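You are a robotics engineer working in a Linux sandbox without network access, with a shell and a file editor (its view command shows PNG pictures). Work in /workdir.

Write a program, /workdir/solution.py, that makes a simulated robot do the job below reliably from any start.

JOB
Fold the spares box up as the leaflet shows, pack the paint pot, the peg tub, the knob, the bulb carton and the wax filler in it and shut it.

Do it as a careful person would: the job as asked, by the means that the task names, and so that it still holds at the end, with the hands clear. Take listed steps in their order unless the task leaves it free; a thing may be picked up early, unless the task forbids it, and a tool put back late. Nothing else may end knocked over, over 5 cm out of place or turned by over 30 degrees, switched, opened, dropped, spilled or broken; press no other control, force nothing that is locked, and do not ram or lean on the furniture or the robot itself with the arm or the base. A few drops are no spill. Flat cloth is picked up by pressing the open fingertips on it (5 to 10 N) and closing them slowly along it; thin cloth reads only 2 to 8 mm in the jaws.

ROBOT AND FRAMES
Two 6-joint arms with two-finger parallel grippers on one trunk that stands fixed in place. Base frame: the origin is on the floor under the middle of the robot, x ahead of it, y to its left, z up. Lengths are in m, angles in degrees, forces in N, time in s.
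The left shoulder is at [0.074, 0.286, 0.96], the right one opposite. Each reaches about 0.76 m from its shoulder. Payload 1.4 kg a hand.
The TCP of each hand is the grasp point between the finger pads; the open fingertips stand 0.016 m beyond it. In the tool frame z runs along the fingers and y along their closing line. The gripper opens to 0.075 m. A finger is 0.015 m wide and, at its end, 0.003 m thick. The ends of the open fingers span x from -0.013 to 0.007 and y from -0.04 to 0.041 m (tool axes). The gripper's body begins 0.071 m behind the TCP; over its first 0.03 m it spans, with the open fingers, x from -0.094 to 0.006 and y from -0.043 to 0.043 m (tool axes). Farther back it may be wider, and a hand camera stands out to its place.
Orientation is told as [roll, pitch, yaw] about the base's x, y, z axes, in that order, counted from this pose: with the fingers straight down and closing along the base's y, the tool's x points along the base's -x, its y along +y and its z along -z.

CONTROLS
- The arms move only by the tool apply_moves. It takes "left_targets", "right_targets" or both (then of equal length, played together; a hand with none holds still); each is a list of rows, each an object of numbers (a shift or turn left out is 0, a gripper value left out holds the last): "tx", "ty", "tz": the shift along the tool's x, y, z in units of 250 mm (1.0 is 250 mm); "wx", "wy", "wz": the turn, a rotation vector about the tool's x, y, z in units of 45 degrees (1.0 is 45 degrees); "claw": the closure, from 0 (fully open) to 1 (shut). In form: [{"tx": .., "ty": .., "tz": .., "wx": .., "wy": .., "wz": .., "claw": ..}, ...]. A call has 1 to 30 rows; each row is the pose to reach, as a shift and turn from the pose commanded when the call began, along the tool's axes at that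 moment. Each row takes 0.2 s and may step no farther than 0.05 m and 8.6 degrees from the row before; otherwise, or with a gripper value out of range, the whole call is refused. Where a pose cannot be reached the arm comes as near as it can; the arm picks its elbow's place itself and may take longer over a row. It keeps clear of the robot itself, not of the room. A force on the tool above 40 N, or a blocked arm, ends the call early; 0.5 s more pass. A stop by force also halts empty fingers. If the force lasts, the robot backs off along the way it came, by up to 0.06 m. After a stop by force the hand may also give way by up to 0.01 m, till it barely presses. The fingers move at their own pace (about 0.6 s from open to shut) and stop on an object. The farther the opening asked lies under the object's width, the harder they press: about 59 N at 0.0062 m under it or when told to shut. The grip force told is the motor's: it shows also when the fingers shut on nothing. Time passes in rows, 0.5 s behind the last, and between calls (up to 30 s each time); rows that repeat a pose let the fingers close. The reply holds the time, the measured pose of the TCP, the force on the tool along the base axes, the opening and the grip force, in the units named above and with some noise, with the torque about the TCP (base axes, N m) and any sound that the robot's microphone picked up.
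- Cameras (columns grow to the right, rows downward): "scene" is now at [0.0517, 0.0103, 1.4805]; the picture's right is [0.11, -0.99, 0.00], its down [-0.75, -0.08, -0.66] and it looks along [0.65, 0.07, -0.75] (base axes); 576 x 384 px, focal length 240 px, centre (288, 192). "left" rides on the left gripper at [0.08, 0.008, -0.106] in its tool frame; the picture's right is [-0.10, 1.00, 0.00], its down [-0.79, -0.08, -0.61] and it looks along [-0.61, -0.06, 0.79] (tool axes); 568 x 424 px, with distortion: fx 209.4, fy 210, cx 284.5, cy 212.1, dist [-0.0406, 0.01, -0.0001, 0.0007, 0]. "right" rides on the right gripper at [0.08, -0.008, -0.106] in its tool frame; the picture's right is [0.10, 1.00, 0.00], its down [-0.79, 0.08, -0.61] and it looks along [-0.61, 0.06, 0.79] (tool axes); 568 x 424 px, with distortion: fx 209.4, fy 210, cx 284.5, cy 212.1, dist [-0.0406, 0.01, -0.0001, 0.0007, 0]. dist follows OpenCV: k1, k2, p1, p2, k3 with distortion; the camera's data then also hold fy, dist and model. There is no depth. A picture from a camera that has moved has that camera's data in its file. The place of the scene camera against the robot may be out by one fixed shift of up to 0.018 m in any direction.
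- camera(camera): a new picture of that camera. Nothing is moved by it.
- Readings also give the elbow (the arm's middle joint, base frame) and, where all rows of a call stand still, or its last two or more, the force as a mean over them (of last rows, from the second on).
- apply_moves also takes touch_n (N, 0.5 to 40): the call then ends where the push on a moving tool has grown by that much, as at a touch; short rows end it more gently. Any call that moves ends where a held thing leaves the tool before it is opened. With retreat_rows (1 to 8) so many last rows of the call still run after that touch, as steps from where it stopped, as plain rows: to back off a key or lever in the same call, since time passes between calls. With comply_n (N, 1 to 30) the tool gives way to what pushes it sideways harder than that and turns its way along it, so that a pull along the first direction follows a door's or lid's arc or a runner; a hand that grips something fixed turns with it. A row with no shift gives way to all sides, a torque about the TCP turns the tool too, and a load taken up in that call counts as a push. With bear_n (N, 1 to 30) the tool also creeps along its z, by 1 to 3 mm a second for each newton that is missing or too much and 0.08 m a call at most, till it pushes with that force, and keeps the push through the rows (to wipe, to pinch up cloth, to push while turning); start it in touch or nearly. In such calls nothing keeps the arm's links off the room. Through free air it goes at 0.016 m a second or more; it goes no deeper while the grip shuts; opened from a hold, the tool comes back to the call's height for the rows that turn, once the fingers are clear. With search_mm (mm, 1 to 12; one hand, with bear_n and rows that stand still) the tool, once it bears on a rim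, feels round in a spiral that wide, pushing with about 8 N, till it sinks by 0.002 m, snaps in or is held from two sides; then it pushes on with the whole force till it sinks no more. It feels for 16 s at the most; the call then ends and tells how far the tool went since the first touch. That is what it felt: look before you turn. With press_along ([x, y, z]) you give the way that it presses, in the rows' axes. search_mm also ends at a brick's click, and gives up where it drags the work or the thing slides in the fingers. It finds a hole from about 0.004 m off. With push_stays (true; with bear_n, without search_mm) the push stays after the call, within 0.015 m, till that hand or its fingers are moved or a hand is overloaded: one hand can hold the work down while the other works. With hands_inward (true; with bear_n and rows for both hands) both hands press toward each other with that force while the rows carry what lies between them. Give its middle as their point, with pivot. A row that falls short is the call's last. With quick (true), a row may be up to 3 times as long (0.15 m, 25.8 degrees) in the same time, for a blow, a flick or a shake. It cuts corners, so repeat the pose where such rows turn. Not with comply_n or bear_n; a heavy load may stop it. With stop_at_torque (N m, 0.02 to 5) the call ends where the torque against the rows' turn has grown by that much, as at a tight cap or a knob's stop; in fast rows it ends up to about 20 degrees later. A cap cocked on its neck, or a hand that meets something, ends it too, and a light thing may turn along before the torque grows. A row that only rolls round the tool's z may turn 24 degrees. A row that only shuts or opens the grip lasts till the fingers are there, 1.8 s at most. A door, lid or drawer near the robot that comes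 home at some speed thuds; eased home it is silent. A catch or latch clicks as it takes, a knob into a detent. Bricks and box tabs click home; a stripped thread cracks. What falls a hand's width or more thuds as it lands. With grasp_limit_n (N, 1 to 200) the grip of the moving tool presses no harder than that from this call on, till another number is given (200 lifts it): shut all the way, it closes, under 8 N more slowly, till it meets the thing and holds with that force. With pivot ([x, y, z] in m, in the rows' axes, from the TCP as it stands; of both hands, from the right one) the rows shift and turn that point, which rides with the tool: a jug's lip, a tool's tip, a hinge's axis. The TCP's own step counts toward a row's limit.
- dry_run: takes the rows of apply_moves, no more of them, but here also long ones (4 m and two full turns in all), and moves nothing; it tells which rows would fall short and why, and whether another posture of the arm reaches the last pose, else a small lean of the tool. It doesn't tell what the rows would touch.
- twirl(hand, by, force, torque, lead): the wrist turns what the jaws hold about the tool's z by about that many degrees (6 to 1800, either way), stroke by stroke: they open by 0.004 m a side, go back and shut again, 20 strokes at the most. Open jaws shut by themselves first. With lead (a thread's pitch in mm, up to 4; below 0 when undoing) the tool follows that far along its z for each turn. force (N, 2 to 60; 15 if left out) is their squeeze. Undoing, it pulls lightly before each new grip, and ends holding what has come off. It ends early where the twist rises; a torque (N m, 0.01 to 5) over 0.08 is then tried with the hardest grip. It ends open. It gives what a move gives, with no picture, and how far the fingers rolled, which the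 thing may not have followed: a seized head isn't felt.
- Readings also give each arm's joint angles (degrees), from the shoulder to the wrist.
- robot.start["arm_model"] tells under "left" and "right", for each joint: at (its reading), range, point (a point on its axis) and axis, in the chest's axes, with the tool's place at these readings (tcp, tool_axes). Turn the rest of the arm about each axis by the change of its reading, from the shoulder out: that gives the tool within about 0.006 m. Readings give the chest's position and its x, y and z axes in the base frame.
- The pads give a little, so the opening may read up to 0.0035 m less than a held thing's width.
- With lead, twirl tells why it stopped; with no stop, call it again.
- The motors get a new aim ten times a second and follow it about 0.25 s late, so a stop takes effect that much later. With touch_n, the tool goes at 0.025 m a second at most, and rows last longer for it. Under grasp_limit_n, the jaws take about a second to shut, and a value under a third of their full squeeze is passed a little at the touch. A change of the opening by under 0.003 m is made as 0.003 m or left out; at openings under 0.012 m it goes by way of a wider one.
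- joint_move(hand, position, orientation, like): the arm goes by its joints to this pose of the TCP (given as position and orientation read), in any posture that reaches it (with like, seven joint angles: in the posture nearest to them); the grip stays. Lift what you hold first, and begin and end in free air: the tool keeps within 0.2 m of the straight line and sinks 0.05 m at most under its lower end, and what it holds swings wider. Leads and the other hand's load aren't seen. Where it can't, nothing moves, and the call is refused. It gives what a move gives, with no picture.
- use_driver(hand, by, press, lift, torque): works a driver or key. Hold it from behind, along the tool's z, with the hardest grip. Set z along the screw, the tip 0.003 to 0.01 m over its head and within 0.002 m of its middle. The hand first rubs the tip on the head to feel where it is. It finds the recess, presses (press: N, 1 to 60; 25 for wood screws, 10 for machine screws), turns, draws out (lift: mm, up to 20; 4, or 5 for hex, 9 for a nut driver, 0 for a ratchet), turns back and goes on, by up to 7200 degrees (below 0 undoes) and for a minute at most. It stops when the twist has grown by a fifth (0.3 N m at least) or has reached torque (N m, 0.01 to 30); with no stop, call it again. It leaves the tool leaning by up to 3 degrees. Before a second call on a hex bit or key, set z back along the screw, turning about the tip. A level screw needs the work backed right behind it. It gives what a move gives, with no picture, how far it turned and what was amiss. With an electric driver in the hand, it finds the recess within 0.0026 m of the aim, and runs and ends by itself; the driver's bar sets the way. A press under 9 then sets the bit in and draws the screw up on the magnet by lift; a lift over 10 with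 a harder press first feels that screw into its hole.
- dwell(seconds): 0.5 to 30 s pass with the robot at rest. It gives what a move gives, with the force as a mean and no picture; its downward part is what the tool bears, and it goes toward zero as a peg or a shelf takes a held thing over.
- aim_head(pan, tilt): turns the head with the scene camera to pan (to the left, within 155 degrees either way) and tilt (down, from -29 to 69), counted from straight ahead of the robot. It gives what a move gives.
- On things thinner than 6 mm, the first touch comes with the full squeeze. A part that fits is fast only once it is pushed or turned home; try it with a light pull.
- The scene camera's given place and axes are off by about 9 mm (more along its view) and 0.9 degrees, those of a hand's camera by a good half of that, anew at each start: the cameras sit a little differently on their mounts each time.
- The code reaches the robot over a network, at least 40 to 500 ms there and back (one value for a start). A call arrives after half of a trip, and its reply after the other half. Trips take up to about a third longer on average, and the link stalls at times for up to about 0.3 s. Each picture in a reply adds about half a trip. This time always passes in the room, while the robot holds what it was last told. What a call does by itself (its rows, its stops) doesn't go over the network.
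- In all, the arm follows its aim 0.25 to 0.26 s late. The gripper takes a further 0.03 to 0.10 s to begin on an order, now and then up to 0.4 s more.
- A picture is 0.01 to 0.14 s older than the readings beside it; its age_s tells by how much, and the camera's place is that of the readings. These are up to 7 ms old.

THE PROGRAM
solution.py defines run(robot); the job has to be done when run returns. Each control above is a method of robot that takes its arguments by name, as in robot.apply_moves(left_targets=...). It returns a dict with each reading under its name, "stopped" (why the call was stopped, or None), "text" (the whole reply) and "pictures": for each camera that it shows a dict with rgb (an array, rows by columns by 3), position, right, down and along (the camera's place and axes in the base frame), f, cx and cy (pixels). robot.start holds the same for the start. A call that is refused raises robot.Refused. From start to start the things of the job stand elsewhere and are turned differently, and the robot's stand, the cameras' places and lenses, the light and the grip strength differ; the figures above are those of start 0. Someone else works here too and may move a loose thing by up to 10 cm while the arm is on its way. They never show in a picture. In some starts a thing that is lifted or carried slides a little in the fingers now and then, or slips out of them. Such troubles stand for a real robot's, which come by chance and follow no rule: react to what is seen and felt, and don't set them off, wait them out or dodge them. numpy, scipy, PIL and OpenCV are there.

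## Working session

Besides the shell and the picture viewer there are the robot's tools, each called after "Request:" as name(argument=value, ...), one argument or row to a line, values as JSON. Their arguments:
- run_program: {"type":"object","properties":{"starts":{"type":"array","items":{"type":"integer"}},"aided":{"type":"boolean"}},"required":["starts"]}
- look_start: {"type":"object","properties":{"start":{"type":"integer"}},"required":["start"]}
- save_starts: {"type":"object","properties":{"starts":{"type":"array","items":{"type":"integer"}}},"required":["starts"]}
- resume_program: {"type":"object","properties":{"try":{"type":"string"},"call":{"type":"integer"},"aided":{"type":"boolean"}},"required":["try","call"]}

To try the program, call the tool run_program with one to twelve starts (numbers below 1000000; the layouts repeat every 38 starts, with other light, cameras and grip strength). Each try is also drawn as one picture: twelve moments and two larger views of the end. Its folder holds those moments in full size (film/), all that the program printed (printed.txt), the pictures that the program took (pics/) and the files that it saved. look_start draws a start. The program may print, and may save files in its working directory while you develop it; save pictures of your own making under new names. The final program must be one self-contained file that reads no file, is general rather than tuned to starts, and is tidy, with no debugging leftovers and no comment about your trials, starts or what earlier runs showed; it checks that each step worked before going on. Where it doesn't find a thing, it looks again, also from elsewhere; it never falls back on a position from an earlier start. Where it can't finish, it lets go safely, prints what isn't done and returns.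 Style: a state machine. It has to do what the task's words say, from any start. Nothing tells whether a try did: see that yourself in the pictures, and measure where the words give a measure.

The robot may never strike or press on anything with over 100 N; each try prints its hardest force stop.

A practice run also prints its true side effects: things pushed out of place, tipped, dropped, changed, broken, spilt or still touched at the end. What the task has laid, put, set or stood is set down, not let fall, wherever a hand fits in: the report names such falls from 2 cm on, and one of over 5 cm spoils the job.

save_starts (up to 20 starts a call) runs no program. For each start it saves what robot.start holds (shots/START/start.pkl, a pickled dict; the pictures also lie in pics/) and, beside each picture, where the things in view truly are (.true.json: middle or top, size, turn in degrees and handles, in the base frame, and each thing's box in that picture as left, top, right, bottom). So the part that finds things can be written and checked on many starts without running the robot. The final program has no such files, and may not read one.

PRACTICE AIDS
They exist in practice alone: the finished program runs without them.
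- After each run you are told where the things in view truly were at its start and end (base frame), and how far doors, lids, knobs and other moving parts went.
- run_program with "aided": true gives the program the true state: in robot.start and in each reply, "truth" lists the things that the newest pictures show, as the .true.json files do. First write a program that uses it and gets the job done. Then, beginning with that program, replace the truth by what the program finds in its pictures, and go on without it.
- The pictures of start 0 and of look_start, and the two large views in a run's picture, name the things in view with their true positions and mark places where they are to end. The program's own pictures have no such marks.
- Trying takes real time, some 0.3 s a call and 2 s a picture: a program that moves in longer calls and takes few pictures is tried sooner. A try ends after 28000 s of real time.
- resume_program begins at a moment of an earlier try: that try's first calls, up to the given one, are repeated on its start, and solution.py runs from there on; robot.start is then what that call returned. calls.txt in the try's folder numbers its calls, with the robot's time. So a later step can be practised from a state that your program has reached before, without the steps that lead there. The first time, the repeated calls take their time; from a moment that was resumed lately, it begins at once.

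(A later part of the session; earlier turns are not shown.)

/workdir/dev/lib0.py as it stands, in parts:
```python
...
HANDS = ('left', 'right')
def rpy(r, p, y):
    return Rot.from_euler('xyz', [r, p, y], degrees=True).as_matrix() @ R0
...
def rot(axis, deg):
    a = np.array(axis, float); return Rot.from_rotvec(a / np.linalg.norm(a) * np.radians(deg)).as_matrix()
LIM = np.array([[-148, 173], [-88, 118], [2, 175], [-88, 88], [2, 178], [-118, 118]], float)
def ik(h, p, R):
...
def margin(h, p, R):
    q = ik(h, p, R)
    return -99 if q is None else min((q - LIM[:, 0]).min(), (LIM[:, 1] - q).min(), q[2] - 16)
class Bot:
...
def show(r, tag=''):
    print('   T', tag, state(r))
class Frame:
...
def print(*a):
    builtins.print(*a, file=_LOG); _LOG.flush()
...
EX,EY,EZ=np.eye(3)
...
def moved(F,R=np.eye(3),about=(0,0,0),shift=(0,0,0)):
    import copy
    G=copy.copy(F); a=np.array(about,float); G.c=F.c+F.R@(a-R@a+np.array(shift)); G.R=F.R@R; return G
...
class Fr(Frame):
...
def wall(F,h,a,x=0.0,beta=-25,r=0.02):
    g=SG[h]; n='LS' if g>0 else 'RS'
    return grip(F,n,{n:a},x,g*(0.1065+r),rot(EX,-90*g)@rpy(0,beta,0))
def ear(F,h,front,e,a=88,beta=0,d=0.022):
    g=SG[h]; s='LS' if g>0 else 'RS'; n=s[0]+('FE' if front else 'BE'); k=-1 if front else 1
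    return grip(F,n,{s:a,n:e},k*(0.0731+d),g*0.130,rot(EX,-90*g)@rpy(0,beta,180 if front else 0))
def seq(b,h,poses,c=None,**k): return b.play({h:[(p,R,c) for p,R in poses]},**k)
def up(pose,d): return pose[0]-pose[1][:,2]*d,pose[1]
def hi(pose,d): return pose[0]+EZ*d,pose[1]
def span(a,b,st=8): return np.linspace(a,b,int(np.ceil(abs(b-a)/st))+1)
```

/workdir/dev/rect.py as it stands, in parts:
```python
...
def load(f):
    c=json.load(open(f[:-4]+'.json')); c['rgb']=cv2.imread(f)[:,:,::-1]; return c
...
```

```bash
cd /workdir/tmp; cat > fitdry.py <<'E'
exec(open('/workdir/dev/lib0.py').read()); print=builtins.print
import re
o=pickle.load(open('/workdir/runs/024_start14/dry.pkl','rb'))
def boxd(p):
    lo=np.array([-0.2,-0.6,0.0]);hi=np.array([0.151,0.6,0.84]); return np.linalg.norm(np.maximum(np.maximum(lo-p,p-hi),0),axis=-1)
res=[]
for k,P,t in o[:160]:
    m=re.search(r'\(row (\d+): ([^;]*); short by ([\d.]+)',t)
    if not m: continue
    i=int(m[1])-1
    if 'body' not in m[2] or i==0: print(m[2],i,ik('left',*P[i])); continue
    p,R=P[i]; p=p+EX*float(m[3]); cam=p+R@[0.08,0.008,-0.106]
    body=np.array([p+R@[x,y,z] for x in(-.094,.006) for y in(-.043,.043) for z in(-.071,-.101)])
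    W=p+R@[-.044,0,-.1663]
    res.append(np.r_[boxd(cam),boxd(body).min(),boxd(W),boxd(p+R@[0,0,.016]),cam,W,ik('left',p,R)[1:4]/1000]*1000)
res=np.array(res); res=res[np.argsort(res[:,0])]
print(res[::3].round().astype(int))
E
python3 fitdry.py
```

```text
joint 3 at its end (1 is at the shoulder) 11 [  13.6611   24.8575  176.9152  -62.7665   68.7881 -104.1294]
joint 3 at its end (1 is at the shoulder) 9 [-10.2384  -7.6258 177.5011 -48.9705  68.2976  37.4476]
joint 3 at its end (1 is at the shoulder) 24 [ 49.7706 -29.4079 176.7622 -33.8828  86.929   52.4294]
joint 3 at its end (1 is at the shoulder) 8 [  30.2156   14.4629  176.8368  -59.3463  106.634  -102.903 ]
joint 3 at its end (1 is at the shoulder) 9 [ -8.2994  13.7217 176.5633 -67.6772  58.5242  -7.9754]
joint 3 at its end (1 is at the shoulder) 12 [ 47.0269 -18.4694 176.912  -28.6605 116.639  -85.2455]
joint 3 at its end (1 is at the shoulder) 21 [ 47.9068 -26.3712 177.4179 -27.6463  75.5965 -55.0594]
[[  24   18   75   91  175  137  754  209  138  888   33  162  -72]
 [  29   46  136   67  123  247  869  237  230  946    3  155   14]
 [  33   12   89   34   98  132  873  214   62  902   38  120   59]
 [  35   16  119   31   88  106  875  205   87  947   17  136   32]
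 [  36   13   97   42   97   85  876  211  152  916   16  162  -41]
 [  38  112  170  132  181  262  863  275  300  957    2  154    0]
 [  38   64  116  144  189  201  781  246  197  906   20  162  -46]
 [  39   95  150  139  189  257  851  289  175  899   28  137   20]
 [  41  112  146  160  192  347  812  285  400  899   24  144    3]
 [  41   69  150   88  118  196  881  193  249  984  -30  173  -15]
 [  42  106  165  159  193  220  836  280  217  943   10  151   -8]
 [  43   87  146  183  194  196  840  228  247  964  -10  168  -23]
 [  45   87  149  164  194  224  853  260  142  942   14  143    6]
 [  46   64   85  181  197  245  802  191  165  915   17  169  -58]
 [  50   40  156   45  186  370  876  272  281  937   15  144   36]
 [  54   50  154   64  122  278  894  239  289  966   -5  155   23]
 [  56   28  121   66  170   68  893  243  -46  919   46   95   55]
 [  62   68  178  101  153  347  902  127  276 1018  -76  171   33]
 [  65   81  189   95   97  229  905  138  185 1029  -35  157   34]
 [  65   59  174   71  123  134  905  137   50 1014    1  138   17]
 [  67   31  138   67   92  114  907  169   23  977   24  118   61]
 [  69   24  115  107  147   74  909  150  -56  955   34  105   45]
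 [  71   43  151   31  105   37  911  229   51  970   21  123   41]
 [  76   43  159   65  134  106  916  219   20  984   22  118   41]
 [  77   33  122   69  206  299  894  250  169  912   23  141   30]
 [  81   34  125   67  218  230  887  250   99  917   28  129   36]
 [  83   66  176   58   69  183  923   64   81 1016   -4  140   42]
 [  89   85  184  122  146  277  929  218  192 1011  -13  149   30]
 [  92   40  127  110  240  364  863  176  294  964  -32  174    7]
 [  96   62  176   26  135  252  936  268  244  971    6  143   40]
 [  97   55  163   70   93  191  937  130   75 1003    5  135   49]
 [  99  102  209  101  151  316  939  263  342 1016   -8  143   38]
 [ 101   13   87  144  230  124  903  137   25  927   22  143  -24]
 [ 104   52  164   63  147  203  944  226   97  986   12  130   46]
 [ 110   53   50  195  259  190  861  174   83  884   35  156  -69]
 [ 113   49  142   93  134   78  953  121  -56  982   31  103   55]
 [ 119   64  168   76  162  171  958  145   43 1008    7  130   37]
 [ 132   77  191   32  119  235  972  253  250 1002   -4  144   45]
 [ 136   68  178   71  234  172  948  142   97 1018  -10  147   16]
 [ 140   86  192   61  135  348  980  102  224 1032  -52  160   53]
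 [ 145   23   51  172  284  225  899  178  138  883   25  161  -34]
 [ 152   49  150   62  119   80  992  149  -55  990   37   94   80]
 [ 160    3   58  143  287  227  924  179  147  891   22  154    7]
 [ 172   30  133  148  288  107  944  186   17  968   18  129   13]
 [ 185   20  132   71  263  130  987  154   46  972   24  122   68]
 [ 197   35  149   68  279  190  989  174  100  987   15  131   73]
 [ 204   24  130  150  315  108  962  194   42  963   18  129   29]]
```

```bash
cd /workdir/tmp; cat > fitdry.py <<'E'
exec(open('/workdir/dev/lib0.py').read()); print=builtins.print
import re
from scipy.optimize import least_squares
o=pickle.load(open('/workdir/runs/024_start14/dry.pkl','rb'))
D=[]
for k,P,t in o[:160]:
    m=re.search(r'\(row (\d+): ([^;]*); short by ([\d.]+)',t)
    if not m: continue
    i=int(m[1])-1
    if 'body' not in m[2] or i==0: continue
    p,R=P[i]; D.append((p+EX*float(m[3]),R))
Pp=np.array([d[0] for d in D]);RR=np.array([d[1] for d in D])
G=[[[0.08,0.008,-0.106]],[[x,y,z] for x in(-.094,.006) for y in(-.043,.043) for z in(-.071,-.101)],[[-.044,0,-.1663],[-.044,0,-.13],[-.044,0,-.2]],[[0,y,.016] for y in(-.04,.04)]]
def dist(v):
    out=[]
    for g,r in zip(G,v[3:7]):
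        X=Pp[:,None]+np.einsum('nij,kj->nki',RR,np.array(g))
        lo=np.array([-0.2,-0.6,v[2]]);hi=np.array([v[0],0.6,v[1]])
        d=np.linalg.norm(np.maximum(np.maximum(lo-X,X-hi),0),axis=-1)
        d2=np.hypot(np.maximum(np.hypot(X[...,0]-.06,X[...,1]-.3)-v[7],0),np.maximum(X[...,2]-v[8],0))
        out.append(np.minimum(d,d2).min(1)-r)
    return np.array(out)
best=None
for zt in(.84,.87,.89):
  for xf in (.15,.17):
    s=least_squares(lambda v:dist(v).min(0),[xf,zt,.78,.03,.01,.04,.01,.06,1.0],loss='soft_l1',f_scale=.003)
    if best is None or s.cost<best.cost: best=s
print(best.x); d=dist(best.x); print(np.sort(d.min(0)*1000).round().astype(int)); print(np.bincount(d.argmin(0)))
# arms
res=[]
for k,(Pl,Pr),t in o[160:]:
    m=re.search(r'\(row (\d+): the arm would meet the other arm; short by ([\d.]+)',t)
    i=int(m[1])-1 if m else 29
    if not m and t!='every row is in reach': continue
    def cloud(p,R,s):
        pts=[([0.08,0.008*s,-0.106],.015)]+[([x,y,z],0.0) for x in np.linspace(-.094,.006,6) for y in np.linspace(-.043,.043,5) for z in(-.071,-.101)]+[([-.044,0,z],.033) for z in(-.12,-.15,-.18)]
        pts+=[([x,sg*(0.0375+.003+.3*u),.016-u],0) for u in np.linspace(0,.087,5) for x in np.linspace(-.008-.84*u,.005,3) for sg in(1,-1)]+[([x,0.008*s,-0.11],.006) for x in(.02,.04,.06)]
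        return np.array([p+R@q for q,r in pts]),np.array([r for q,r in pts])
    (A,ra),(B,rb)=cloud(*Pl[i],1),cloud(*Pr[i],-1)
    res.append((bool(m),(np.linalg.norm(A[:,None]-B,axis=-1)-ra[:,None]-rb).min()))
res=np.array(res); print('meet',np.sort(res[res[:,0]==1,1]*1000).round().astype(int)); print('free',np.sort(res[res[:,0]==0,1]*1000).round().astype(int)[:20])
E
python3 fitdry.py
```

```text
[ 0.2161  0.8952  0.7574  0.     -0.     -0.0018  0.      0.0954  1.0027]
[0 0 0 0 0 0 0 0 0 0 0 0 0 0 0 0 0 0 0 0 0 0 0 0 0 0 0 0 0 0 0 0 0 0 0 0 0 0 0 0 0 0 0 0 0 0 0 0 0 0 0 0 0 0 0 0 0 0 0 0 0 0 0 0 0 0 0 0 0 0 0 0 0 0 0 0 0 0 0 0 0 0 0 0 0 0 0 0 0 0 0 0 0 0 0 0 0 0 0
 0 0 0 0 0 0 0 0 0 0 0 0 0 0 0 0 0 0 0 0 0 0 0 0 0 0 0 0 0 0 0 0 0 0 0 0 0 0 0 0 0]
[46 28  0 66]
meet [-27 -19 -14 -10  -9  -8  -8  -7  -6  -6  -6  -4  -4  -3  -3  -2  -2  -2  -2   1   2   3   3   3   3   4   4   5   5   6   6   7   7   8   8   9   9   9   9  10  10  10  10  11  11  11  11  11  12
  13  14  15  16  16  17  17  19  20  23  26  26  31  34  34  34  34  37  37  39  40  43  44  49  50  51  54  55  56  56  58  59  59  62  73  80]
free [-54 -51 -48 -46 -45 -43 -43 -43 -35 -35 -33 -33 -32 -31 -30 -30 -29 -27 -27 -26]
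```

```bash
cd /workdir/tmp; python3 - <<'E'
s=open('fitdry.py').read()
s=s.replace("d=np.linalg.norm(np.maximum(np.maximum(lo-X,X-hi),0),axis=-1)","e=np.maximum(lo-X,X-hi); d=np.linalg.norm(np.maximum(e,0),axis=-1)+np.minimum(e.max(-1),0)")
s=s.replace("d2=np.hypot(np.maximum(np.hypot(X[...,0]-.06,X[...,1]-.3)-v[7],0),np.maximum(X[...,2]-v[8],0))","e=np.stack([np.hypot(X[...,0]-.06,X[...,1]-.3)-v[7],X[...,2]-v[8]],-1); d2=np.linalg.norm(np.maximum(e,0),axis=-1)+np.minimum(e.max(-1),0)")
s=s.replace("res.append((bool(m),","if len(res)<14: print(t[:200], (np.linalg.norm(A[:,None]-B,axis=-1)-ra[:,None]-rb).min().round(3))\n    res.append((bool(m),")
open('fitdry.py','w').write(s)
E
python3 fitdry.py
```

```text
[ 0.1771  0.8741  0.7768  0.0119 -0.002   0.0094 -0.0025  0.0733  0.9875]
[-23 -22 -21 -21 -21 -21 -19 -19 -17 -16 -15 -15 -14 -14 -13 -13 -12 -11 -11 -10  -9  -9  -9  -8  -8  -8  -7  -7  -7  -6  -6  -6  -6  -6  -5  -5  -5  -5  -4  -4  -4  -4  -4  -4  -4  -4  -4  -3  -3
  -3  -3  -3  -3  -3  -2  -2  -2  -2  -2  -1  -1  -1  -1  -1  -1  -1   0   0   0   0   0   0   0   0   0   1   1   1   1   1   1   2   2   2   2   3   3   3   3   3   3   3   4   4   4   4   4   4
   4   4   4   4   4   5   5   5   5   5   6   6   6   6   6   7   8   8   8   8   8   8   9   9   9   9   9  10  10  11  12  12  13  14  15  15  16  18  19  19  21  23]
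[60 50  1 29]
every row is in reach -0.043
every row is in reach -0.002
left hand would fall short: row 26 (row 26: the arm would meet the other arm; short by 0.005 m and 0.0 degrees; another posture of the arm reaches the last pose) 0.007
every row is in reach -0.026
left hand would fall short: row 25 (row 25: the arm would meet the other arm; short by 0.006 m and 0.0 degrees; another posture of the arm reaches the last pose) 0.009
every row is in reach -0.004
left hand would fall short: row 17 (row 17: the arm would meet the other arm; short by 0.004 m and 0.0 degrees; another posture of the arm reaches the last pose) 0.017
every row is in reach -0.024
left hand would fall short: row 30 (row 30: the arm would meet the other arm; short by 0.007 m and 0.0 degrees; another posture of the arm reaches the last pose) -0.009
every row is in reach -0.022
left hand would fall short: row 30 (row 30: the arm would meet the other arm; short by 0.008 m and 0.0 degrees; another posture of the arm reaches the last pose)
right hand would fall short: row 29, 3 -0.027
left hand would fall short: row 25, 26, 27 (row 25: the arm would meet the other arm; short by 0.007 m and 0.0 degrees; another posture of the arm reaches the last pose)
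right hand would fall short: r 0.013
every row is in reach -0.023
every row is in reach 0.011
meet [-27 -19 -14 -10  -9  -8  -8  -7  -6  -6  -6  -4  -4  -3  -3  -2  -2  -2  -2   1   2   3   3   3   3   4   4   5   5   6   6   7   7   8   8   9   9   9   9  10  10  10  10  11  11  11  11  11  12
  13  14  15  16  16  17  17  19  20  23  26  26  31  34  34  34  34  37  37  39  40  43  44  49  50  51  54  55  56  56  58  59  59  62  73  80]
free [-54 -51 -48 -46 -45 -43 -43 -43 -35 -35 -33 -33 -32 -31 -30 -30 -29 -27 -27 -26]
```

```bash
cd /workdir
python3 - <<'E'
s=open('dev/lib0.py').read()
s=s.replace("""    return -99 if q is None else min((q - LIM[:, 0]).min(), (LIM[:, 1] - q).min(), q[2] - 16)""",
"""    return -99 if q is None else min((q - LIM[:, 0]).min(), (LIM[:, 1] - q).min(), q[2] - 16, 1000*bodyd(h,p,R))
HP=np.array([[0.08,0,-0.106]]+[[x,y,z] for x in(-.094,.006) for y in(-.043,.043) for z in(-.071,-.101)]+[[-.044,0,-.13],[-.044,0,-.2],[0,.04,.016],[0,-.04,.016]])
HR=np.array([.012]+[0]*8+[.015,.015,0,0])+0.012
def bodyd(h,p,R):
    X=p+HP@R.T
    d=np.hypot(np.maximum(X[:,0]-.177,0),np.maximum(X[:,2]-.875,0))
    d2=np.hypot(np.maximum(np.hypot(X[:,0]-.06,np.abs(X[:,1])-.3)-.075,0),np.maximum(X[:,2]-.99,0))
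    return (np.minimum(d,d2)-HR).min()""")
open('dev/lib0.py','w').write(s)
E
cat dev/lib0.py - > solution.py <<'E'
def run(robot):
    b = Bot(robot)
    cam=lambda c: robot.camera(camera=c)
    F=Frame(cam('scene'))
    L,Rr='left','right'
    seq(b,L,[wall(F,L,78,0.01,-15)],0.5,quiet=True); seq(b,L,[wall(F,L,78,0.01,-15)],1,quiet=True)
    F=Fr(0.38,0.06,15)
    seq(b,L,[wall(F,L,78,0.01,-15)])
    seq(b,L,[wall(moved(F,rot(EX,-22),(0,0.1065,0)),L,78,0.01,-15)])
    F2=moved(F,rot(EX,-15),(0,0.1065,0))
    P=wall(F2,Rr,32,r=0.018)
    seq(b,Rr,[hi(up(P,0.07),0.04),up(P,0.06),P],0.1); cam(Rr)
    r=seq(b,Rr,[P],1); cam(Rr)
    if r['right_finger_gap']<0.001 and r['t']>100: return
    P=b.cmd[L]; seq(b,L,[P],0.4,quiet=True); seq(b,L,[up(P,0.05),hi(up(P,0.1),0.03)],quiet=True)
    seq(b,L,[(np.array([0.36,0.34,0.9]),rpy(0,-15,0))],quiet=True)
    seq(b,Rr,[wall(F,Rr,a,r=0.018) for a in span(55,136)]); show(robot.dwell(seconds=8))
    F=Fr(0.37,0.06,10)
    seq(b,Rr,[wall(F,Rr,a,r=0.018) for a in span(130,84)])
    F=Frame(cam('scene'))
    for front in (1,0):
        e0=35 if front else 15
        P=ear(F,L,front,e0,a=80)
        seq(b,L,[hi(P,0.08),up(P,0.04),P],0.2); cam(L); seq(b,L,[P],1)
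        seq(b,L,[ear(F,L,front,e,a=82) for e in span(e0,138 if front else 130)]); show(robot.dwell(seconds=6)); cam(L)
        seq(b,L,[ear(F,L,front,e,a=82) for e in span(130,85)],quiet=True)
        P=b.cmd[L]; seq(b,L,[P],0.6,quiet=True); seq(b,L,[hi(P,0.07)])
    cam('scene')
E
python3 dev/fake.py 14 solution.py "d['spares box'].update(centre=[.37,.06,.741],yaw=-80)" 2>&1 | tail -1; tail -1 log.txt
```

```text
RuntimeError: unreachable
UNREACHABLE left -12.0 (array([0.2621, 0.147 , 0.8022]), array([   8.2189,   -5.7162, -135.411 ]), array([ 43.1031,   4.3151, 144.856 ,  22.8024,  84.0158, -91.4767]))
```

```bash
cd /workdir; cat >> dev/lib0.py <<'E'
import itertools
def best(fn,**grid):
    out=[]
    for v in itertools.product(*grid.values()):
        k=dict(zip(grid,v)); out.append((min(margin(h,*P) for h,P in fn(**k)),k))
    out.sort(key=lambda o:-o[0]); return out
E
cat > tmp/r2.py <<'E'
import os; os.chdir('/workdir/tmp')
exec(open('/workdir/dev/lib0.py').read()); print=builtins.print
for h in HANDS:
  for front in (1,0):
    print(h,'front' if front else 'back')
    for psi in (-10,15,40):
      rows=[]
      for x in (0.34,0.38,0.42):
        row=[]
        for y in (0,0.07,0.14,0.21):
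            F=Fr(x,y,psi)
            o=best(lambda beta,e0:[(h,hi(ear(F,h,front,e0,82,beta),.04))]+[(h,ear(F,h,front,e,82,beta)) for e in np.linspace(e0,135,4)],beta=(-30,-15,0,15,30),e0=(35,))
            row.append('%3d/%3d'%(o[0][0],o[0][1]['beta']))
        rows.append(' '.join(row))
      print(' psi %3d'%psi,' | '.join(rows))
E
python3 tmp/r2.py
```

```text
left front
 psi -10  -1/-15 -12/  0 -12/ 15 -28/ 30 |   3/  0  -7/ 15 -12/ 30 -31/ 30 |   7/ 15   3/ 30 -12/ 30 -32/ 30
 psi  15 -12/ 15 -12/ 15 -12/ 15 -12/ 15 |  -2/-15  -2/-15  -2/-15 -12/  0 |  27/-15  21/  0  13/  0   3/ 15
 psi  40 -12/ 15 -12/ 15 -12/ 15 -12/ 15 | -12/ 15 -12/ 15 -12/ 15 -12/ 15 |  23/  0  23/  0  23/  0  23/  0
left back
 psi -10   7/  0   4/ 15  -6/ 15 -14/ 30 |   4/  0  -4/  0  -8/ 15 -20/ 15 |  -5/-15  -6/  0 -16/  0 -26/  0
 psi  15  34/  0  24/  0  20/ 15   6/ 15 |  31/  0  21/  0  14/ 15   5/ 15 |  27/  0  19/  0   8/  0   1/ 15
 psi  40  52/  0  42/  0  35/  0  31/ 15 |  52/-15  49/  0  38/  0  26/ 15 |  51/-15  44/  0  36/  0  24/  0
right front
 psi -10 -12/  0 -12/  0 -12/  0 -12/  0 |   3/-15   3/-15   3/-15   3/-15 |  25/  0  29/-15  36/-15  38/-15
 psi  15  -9/-15   1/-15   9/-15  13/-15 |   2/ 15   5/  0  12/  0  18/  0 |   0/ 15   8/ 15   8/  0   6/-15
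 psi  40 -25/ 30 -14/ 30 -11/ 15 -11/  0 | -31/ 30 -24/ 15 -22/  0 -22/-15 | -35/ 30 -28/ 15 -32/-15 -99/-30
right back
 psi -10  28/  0  34/  0  37/-15  41/-15 |  25/  0  26/-15  34/-15  35/-30 |  22/  0  23/-15  31/-15 -99/-30
 psi  15   2/  0   6/  0   9/-15 -99/-30 |   0/  0   0/-15 -99/-30 -99/-30 | -10/-15 -99/-30 -99/-30 -99/-30
 psi  40 -28/-15 -21/-15 -99/-30 -99/-30 | -31/-15 -99/-30 -99/-30 -99/-30 | -99/-30 -99/-30 -99/-30 -99/-30
```

```bash
cd /workdir; ls; cat dev/lib0.py
```

```text
dev
log.txt
pics
runs
shots
solution.py
start0
tmp
import numpy as np, cv2, time, pickle, json
from scipy.spatial.transform import Rotation as Rot
R0 = np.diag([-1.0, 1.0, -1.0])
np.set_printoptions(precision=4, suppress=True, linewidth=200)
HANDS = ('left', 'right')
def rpy(r, p, y):
    return Rot.from_euler('xyz', [r, p, y], degrees=True).as_matrix() @ R0
def to_rpy(R):
    return Rot.from_matrix(R @ R0).as_euler('xyz', degrees=True)
def rot(axis, deg):
    a = np.array(axis, float); return Rot.from_rotvec(a / np.linalg.norm(a) * np.radians(deg)).as_matrix()
LIM = np.array([[-148, 173], [-88, 118], [2, 175], [-88, 88], [2, 178], [-118, 118]], float)
def ik(h, p, R):
    sg = 1 if h == 'left' else -1
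    W = np.array(p) - 0.1663 * R[:, 2] - 0.044 * R[:, 0] - np.array([0.06, 0.3 * sg, 0.96])
    az = np.arctan2(W[1], W[0]); e = np.array([np.cos(az), np.sin(az), 0]); n = np.array([-e[1], e[0], 0])
    z = R[:, 2]
    pit = np.arctan2(-z[2], z @ e)
    lat = np.arcsin(np.clip(z @ n, -1, 1))
    u = e * np.cos(pit) - np.array([0, 0, 1]) * np.sin(pit)
    r, hh = W @ e - 0.02 - 0.074 * np.cos(pit), W[2] + 0.074 * np.sin(pit)
    a, b = 0.264, np.hypot(0.245, 0.06); d = np.hypot(r, hh)
    c = (a * a + d * d - b * b) / (2 * a * d); g = (a * a + b * b - d * d) / (2 * a * b)
    if abs(c) > 1 or abs(g) > 1: return None
    q2 = np.pi / 2 - np.arctan2(hh, r) - np.arccos(c)
    q3 = np.pi / 2 + np.arctan2(0.06, 0.245) - np.arccos(g)
    q4 = pit - q2 - q3
    up = np.cross(u, n); x0 = -up; y0 = np.cross(z, x0)
    roll = np.arctan2(R[:, 0] @ y0, R[:, 0] @ x0)
    return np.degrees([-sg * az, q2, q3 + np.pi / 2, q4, np.pi / 2 + sg * lat, -sg * roll])
def margin(h, p, R):
    q = ik(h, p, R)
    return -99 if q is None else min((q - LIM[:, 0]).min(), (LIM[:, 1] - q).min(), q[2] - 16, 1000*bodyd(h,p,R))
HP=np.array([[0.08,0,-0.106]]+[[x,y,z] for x in(-.094,.006) for y in(-.043,.043) for z in(-.071,-.101)]+[[-.044,0,-.13],[-.044,0,-.2],[0,.04,.016],[0,-.04,.016]])
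HR=np.array([.012]+[0]*8+[.015,.015,0,0])+0.012
def bodyd(h,p,R):
    X=p+HP@R.T
    d=np.hypot(np.maximum(X[:,0]-.177,0),np.maximum(X[:,2]-.875,0))
    d2=np.hypot(np.maximum(np.hypot(X[:,0]-.06,np.abs(X[:,1])-.3)-.075,0),np.maximum(X[:,2]-.99,0))
    return (np.minimum(d,d2)-HR).min()
class Bot:
    def __init__(s, robot):
        s.r = robot; s.strict=True; s.last = robot.start
        s.cmd = {h: s.pose(h) for h in HANDS}
    def pose(s, h):
        return np.array(s.last[h + '_position']), rpy(*s.last[h + '_orientation'])
    def sync(s, h):
        s.cmd[h] = s.pose(h)
    def play(s, paths, step=0.03, quiet=False, **kw):
        """paths: {hand: [(p, R, claw)]} of equal length"""
        cur = {h: s.cmd[h] for h in paths}; dense = {h: [] for h in paths}
        for k in range(len(next(iter(paths.values())))):
            n = 1
            for h in paths:
                p, R = paths[h][k][:2]
                n = max(n, int(np.ceil(np.linalg.norm(p - cur[h][0]) / step - 1e-6)), int(np.ceil(np.degrees(Rot.from_matrix(cur[h][1].T @ R).magnitude()) / 8)))
            for h in paths:
                p, R, c = paths[h][k]; p = np.array(p, float); p0, Rc = cur[h]; w = Rot.from_matrix(Rc.T @ R).as_rotvec()
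                for i in range(1, n + 1):
                    dense[h].append((p0 + (p - p0) * i / n, Rc @ Rot.from_rotvec(w * i / n).as_matrix(), c))
                cur[h] = (p, R)
        for h in paths:
            m = min(margin(h, p, R) for p, R, c in dense[h])
            if m < 0:
                print('UNREACHABLE', h, m, [(p, to_rpy(R), ik(h, p, R)) for p, R, c in dense[h] if margin(h, p, R) < 0][0]); raise RuntimeError('unreachable')
        N = len(next(iter(dense.values())))
        for a in range(0, N, 30):
            args = {}
            for h in paths:
                p0, Rc = s.cmd[h]; rows = []
                for p, R, c in dense[h][a:a + 30]:
                    row = dict(zip(('tx', 'ty', 'tz', 'wx', 'wy', 'wz'), map(float, np.r_[Rc.T @ (p - p0) / .25, Rot.from_matrix(Rc.T @ R).as_rotvec(degrees=True) / 45])))
                    if c is not None: row['claw'] = float(c)
                    rows.append(row)
                args[h + '_targets'] = rows
            s.last = s.r.apply_moves(**args, **kw)
            odd=[l for l in s.last.get('text','').split('\n') if l and not l.startswith(('left_','right_','chest','head','t:','left joints','right joints','stopped in','stops so far','force stops'))]
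            if odd and not s.last['stopped']:
                print('   ODD',odd)
                if any('reach' in l or 'meet' in l or 'short' in l for l in odd) and s.strict: raise SystemExit
            for h in paths:
                s.cmd[h] = dense[h][a:a + 30][-1][:2]
                if s.last['stopped']: s.sync(h)
            if s.last['stopped']:
                if 'touch_n' not in kw: print('   STOP',s.last['stopped'],state(s.last)); raise SystemExit
                break
        if not quiet:
            for h in paths:
                p, R = s.pose(h)
                print('%.0f' % s.last['t'], h[0], (p * 1000).round().astype(int), 'lag', ((s.cmd[h][0] - p) * 1000).round().astype(int), Rot.from_matrix(s.cmd[h][1] @ R.T).as_rotvec(degrees=True).round().astype(int), 'F', np.round(s.last[h + '_contact_force']).astype(int), 'g%.1f' % (1000 * s.last[h + '_finger_gap']), (s.last['stopped'] or '')[11:50], *([state(s.last)] if 'truth' in s.last else []))
        return s.last
    def go(s, h, p, R=None, claw=None, **kw):
        return s.play({h: [(np.array(p, float), s.cmd[h][1] if R is None else R, claw)]}, **kw)
SHORT={'left side':'LS','right side':'RS','left front ear':'LFE','right front ear':'RFE','left back ear':'LBE','right back ear':'RBE','front wall':'FW','wall top':'WT','inner wall':'IW','back wall':'BW','lid':'LID','left lid wing':'LW','right lid wing':'RW'}
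def tr(r):
    return {t['name']: t for t in r['truth']}
_B=[None]
def state(r):
    d = tr(r); b = d.get('spares box', {}); k = (b.get('centre'), b.get('yaw'), b.get('tilt')); out = ''
    if b and k != _B[0]: _B[0] = k; out = str(k) + ' '
    return out + ' '.join('%s=%.0f' % (SHORT.get(n[11:], n[11:]), t['now']) for n, t in sorted(d.items()) if 'now' in t and abs(t['now']) > 0.5)
def ang(r, k):
    return next((t['now'] for n, t in tr(r).items() if SHORT.get(n[11:]) == k), None)
def show(r, tag=''):
    print('   T', tag, state(r))
class Frame:
    def __init__(s, r):
        b = tr(r)['spares box']; s.a = b['yaw'] + 90; s.c = np.array([b['centre'][0], b['centre'][1], 0.74]); s.R = rot([0, 0, 1], s.a)
    def p(s, x, y, z): return s.c + s.R @ np.array([x, y, z])
    def o(s, r, p, y): return s.R @ rpy(r, p, y)
def tip(p, R, y=0.0):
    return p - R @ np.array([0, y, 0.016])
import builtins
_LOG=open('log.txt','w')
def print(*a):
    builtins.print(*a, file=_LOG); _LOG.flush()
def extra(r):
    t=[l for l in r['text'].split('\n') if not l.startswith(('left_','right_','chest','head','t:','left joints','right joints','stopped in'))]
    if t: print('   X',t)
def hold(b,F,h,x,y,n,R,z0=0.10):
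    b.go(h, tip(F.p(x,y,z0),R), R, claw=1,quiet=True)
    b.go(h, tip(F.p(x,y,0.02),R), R,quiet=True)
    b.go(h, tip(F.p(x,y,-0.02),R), step=0.004,touch_n=4,quiet=True)
    return b.play({h:[(*b.cmd[h],None)]*8},bear_n=n,push_stays=True)
EX,EY,EZ=np.eye(3)
HZ=0.0014
# name: parent, point on hinge, axis
TREE={'LS':(None,(0,.1065),EX),'RS':(None,(0,-.1065),-EX),'LFE':('LS',(-.0731,0),EY),'RFE':('RS',(-.0731,0),EY),'LBE':('LS',(.0731,0),-EY),'RBE':('RS',(.0731,0),-EY),
'FW':(None,(-.0766,0),EY),'WT':('FW',(-.1236,0),EY),'IW':('WT',(-.1304,0),EY),'BW':(None,(.0766,0),-EY),'LID':('BW',(.1237,0),-EY),'TUCK':('LID',(.267,0),-EY),'LW':('LID',(0,.1018),EX),'RW':('LID',(0,-.1018),-EX)}
def panel(n,A):
    if n is None: return np.eye(3),np.zeros(3)
    par,pt,ax=TREE[n]; R,t=panel(par,A); Q=rot(ax,A.get(n,0)); c=np.array([*pt,HZ])
    return R@Q, t+R@(c-Q@c)
def grip(F,n,A,x,y,Rflat,side=0.0):
    """TCP pose with tip centre at flat point (x,y) of panel n; Rflat = tool axes when the blank lies flat"""
    R,t=panel(n,A); Q=F.R@R@Rflat
    return tip(F.p(*(R@np.array([x,y,HZ])+t)),Q,side),Q
def moved(F,R=np.eye(3),about=(0,0,0),shift=(0,0,0)):
    import copy
    G=copy.copy(F); a=np.array(about,float); G.c=F.c+F.R@(a-R@a+np.array(shift)); G.R=F.R@R; return G
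def claw(g): return float(np.clip(1-g/0.075,0,1))
def tipat(b,F,h,y=0.0):
    p,R=b.pose(h); return F.R.T@(p+R@np.array([0,y,0.016])-F.c)
def angles(r):
    return {SHORT.get(n[11:],n[11:]):t['now'] for n,t in tr(r).items() if 'now' in t}
class Fr(Frame):
    def __init__(s,x,y,a): s.a=a; s.c=np.array([x,y,.74]); s.R=rot(EZ,a)
SG={'left':1,'right':-1}
def wall(F,h,a,x=0.0,beta=-25,r=0.02):
    g=SG[h]; n='LS' if g>0 else 'RS'
    return grip(F,n,{n:a},x,g*(0.1065+r),rot(EX,-90*g)@rpy(0,beta,0))
def ear(F,h,front,e,a=88,beta=0,d=0.022):
    g=SG[h]; s='LS' if g>0 else 'RS'; n=s[0]+('FE' if front else 'BE'); k=-1 if front else 1
    return grip(F,n,{s:a,n:e},k*(0.0731+d),g*0.130,rot(EX,-90*g)@rpy(0,beta,180 if front else 0))
def seq(b,h,poses,c=None,**k): return b.play({h:[(p,R,c) for p,R in poses]},**k)
def up(pose,d): return pose[0]-pose[1][:,2]*d,pose[1]
def hi(pose,d): return pose[0]+EZ*d,pose[1]
def span(a,b,st=8): return np.linspace(a,b,int(np.ceil(abs(b-a)/st))+1)
import itertools
def best(fn,**grid):
    out=[]
    for v in itertools.product(*grid.values()):
        k=dict(zip(grid,v)); out.append((min(margin(h,*P) for h,P in fn(**k)),k))
    out.sort(key=lambda o:-o[0]); return out
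```

```bash
cd /workdir; cat dev/fake.py; cat dev/mont.py; cat dev/rect.py; sed -n '/^def run/,$p' solution.py; ls runs; ls tmp
```

```text
"""ideal kinematic stand-in: python3 dev/fake.py START"""
import sys, pickle, json, runpy, copy, numpy as np
from scipy.spatial.transform import Rotation as Rot
R0=np.diag([-1.,1,-1])
class Fake:
    class Refused(Exception): pass
    def __init__(s,st):
        s.start=pickle.load(open(f'/workdir/shots/{st}/start.pkl','rb'))
        d={}
        for c in ['scene','left','right']:
            for t in json.load(open(f'/workdir/shots/{st}/pics/000_{c}.true.json'))['things']: d[t['name']]=t
        exec(sys.argv[3]) if len(sys.argv)>3 else 0; s.start['truth']=list(d.values()); s.s=dict(s.start)
    def rep(s,stopped=None):
        s.s['t']+=1; r=dict(s.s); r['stopped']=stopped; return r
    def apply_moves(s,left_targets=None,right_targets=None,**kw):
        st=None
        for h,rows in (('left',left_targets),('right',right_targets)):
            if not rows: continue
            assert len(rows)<=30
            p0=np.array(s.s[h+'_position']);R=Rot.from_euler('xyz',s.s[h+'_orientation'],degrees=True).as_matrix()@R0
            for r in rows:
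                p=p0+R@np.array([r.get(k,0) for k in('tx','ty','tz')])*.25
                Q=R@Rot.from_rotvec(np.array([r.get(k,0) for k in('wx','wy','wz')])*45,degrees=True).as_matrix()
                s.s[h+'_position']=list(p.round(5));s.s[h+'_orientation']=list(Rot.from_matrix(Q@R0).as_euler('xyz',degrees=True).round(3))
                if 'claw' in r: s.s[h+'_finger_gap']=0.075*(1-r['claw'])
                if 'touch_n' in kw and (p+Q[:,2]*0.016)[2]<0.74: st='touch';break
        return s.rep(st)
    def __getattr__(s,n): return lambda **k: s.rep()
runpy.run_path(sys.argv[2] if len(sys.argv)>2 else '/workdir/solution.py')['run'](Fake(int(sys.argv[1])))
import sys, cv2, numpy as np
def mont(files,out,cols=3,scale=1.0,flip=True,crop=None):
    ims=[]
    for f in files:
        a=cv2.imread(f)
        if flip and 'scene' not in f and 'film' not in f: a=a[::-1,::-1]
        if crop and (('scene' in f)==(len(crop)>4)): a=a[crop[1]:crop[3],crop[0]:crop[2]]
        a=cv2.resize(a,None,fx=scale,fy=scale,interpolation=cv2.INTER_CUBIC if scale>1 else cv2.INTER_AREA)
        cv2.putText(a,f.split('/')[-1][:-4],(3,12),cv2.FONT_HERSHEY_SIMPLEX,0.45,(0,255,255),1)
        ims.append(a)
    H=max(i.shape[0] for i in ims);W=max(i.shape[1] for i in ims)
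    rows=(len(ims)+cols-1)//cols
    M=np.zeros((H*rows,W*cols,3),np.uint8)
    for k,i in enumerate(ims): M[k//cols*H:k//cols*H+i.shape[0],k%cols*W:k%cols*W+i.shape[1]]=i
    cv2.imwrite(out,M)
if __name__=='__main__':
    import argparse
    ap=argparse.ArgumentParser();ap.add_argument('files',nargs='+');ap.add_argument('-o',default='/workdir/tmp/a.png');ap.add_argument('-c',type=int,default=3);ap.add_argument('-s',type=float,default=1);ap.add_argument('-k',default=None)
    a=ap.parse_args();mont(a.files,a.o,a.c,a.s,crop=a.k and list(map(int,a.k.split(','))))
import json, cv2, numpy as np, sys
from scipy.spatial.transform import Rotation as Rot
def load(f):
    c=json.load(open(f[:-4]+'.json')); c['rgb']=cv2.imread(f)[:,:,::-1]; return c
def project(c,P):
    d=np.asarray(P,float)-c['position']; z=d@np.array(c['along']); z=np.where(z<1e-3,np.nan,z)
    x=d@np.array(c['right'])/z; y=d@np.array(c['down'])/z
    if 'dist' in c:
        k1,k2,p1,p2,k3=c['dist']; r=x*x+y*y; s=1+r*(k1+r*(k2+r*k3))
        x,y=x*s+2*p1*x*y+p2*(r+2*x*x), y*s+p1*(r+2*y*y)+2*p2*x*y
    return np.stack([c['cx']+c['f']*x,c['cy']+c.get('fy',c['f'])*y],-1)
def top(c,cen,yaw,xr,yr,res,z=0.7428):
    X,Y=np.meshgrid(np.arange(xr[1],xr[0],-res),np.arange(yr[1],yr[0],-res),indexing='ij')
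    a=np.radians(yaw);P=np.stack([cen[0]+X*np.cos(a)-Y*np.sin(a),cen[1]+X*np.sin(a)+Y*np.cos(a),0*X+z],-1)
    uv=np.nan_to_num(project(c,P),nan=-9).astype('f4')
    return cv2.remap(np.ascontiguousarray(c['rgb']),uv[...,0],uv[...,1],cv2.INTER_CUBIC)
def run(robot):
    b = Bot(robot)
    cam=lambda c: robot.camera(camera=c)
    F=Frame(cam('scene'))
    L,Rr='left','right'
    seq(b,L,[wall(F,L,78,0.01,-15)],0.5,quiet=True); seq(b,L,[wall(F,L,78,0.01,-15)],1,quiet=True)
    F=Fr(0.38,0.06,15)
    seq(b,L,[wall(F,L,78,0.01,-15)])
    seq(b,L,[wall(moved(F,rot(EX,-22),(0,0.1065,0)),L,78,0.01,-15)])
    F2=moved(F,rot(EX,-15),(0,0.1065,0))
    P=wall(F2,Rr,32,r=0.018)
    seq(b,Rr,[hi(up(P,0.07),0.04),up(P,0.06),P],0.1); cam(Rr)
    r=seq(b,Rr,[P],1); cam(Rr)
    if r['right_finger_gap']<0.001 and r['t']>100: return
    P=b.cmd[L]; seq(b,L,[P],0.4,quiet=True); seq(b,L,[up(P,0.05),hi(up(P,0.1),0.03)],quiet=True)
    seq(b,L,[(np.array([0.36,0.34,0.9]),rpy(0,-15,0))],quiet=True)
    seq(b,Rr,[wall(F,Rr,a,r=0.018) for a in span(55,136)]); show(robot.dwell(seconds=8))
    F=Fr(0.37,0.06,10)
    seq(b,Rr,[wall(F,Rr,a,r=0.018) for a in span(130,84)])
    F=Frame(cam('scene'))
    for front in (1,0):
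        e0=35 if front else 15
        P=ear(F,L,front,e0,a=80)
        seq(b,L,[hi(P,0.08),up(P,0.04),P],0.2); cam(L); seq(b,L,[P],1)
        seq(b,L,[ear(F,L,front,e,a=82) for e in span(e0,138 if front else 130)]); show(robot.dwell(seconds=6)); cam(L)
        seq(b,L,[ear(F,L,front,e,a=82) for e in span(130,85)],quiet=True)
        P=b.cmd[L]; seq(b,L,[P],0.6,quiet=True); seq(b,L,[hi(P,0.07)])
    cam('scene')
003_start0
004_start0
005_start0
006_start7
007_start7
008_start7
009_start7
010_start7
011_start7
012_start7
013_start7
014_start7
015_start14
016_start14
017_start14
018_start14
019_start14
020_start14
021_start14
022_start14
023_start14
024_start14
a.png
b.png
fitdry.py
lay.py
log.txt
m0.png
m1.png
m2.png
m3.png
r2.py
reach.py
tops.py
```

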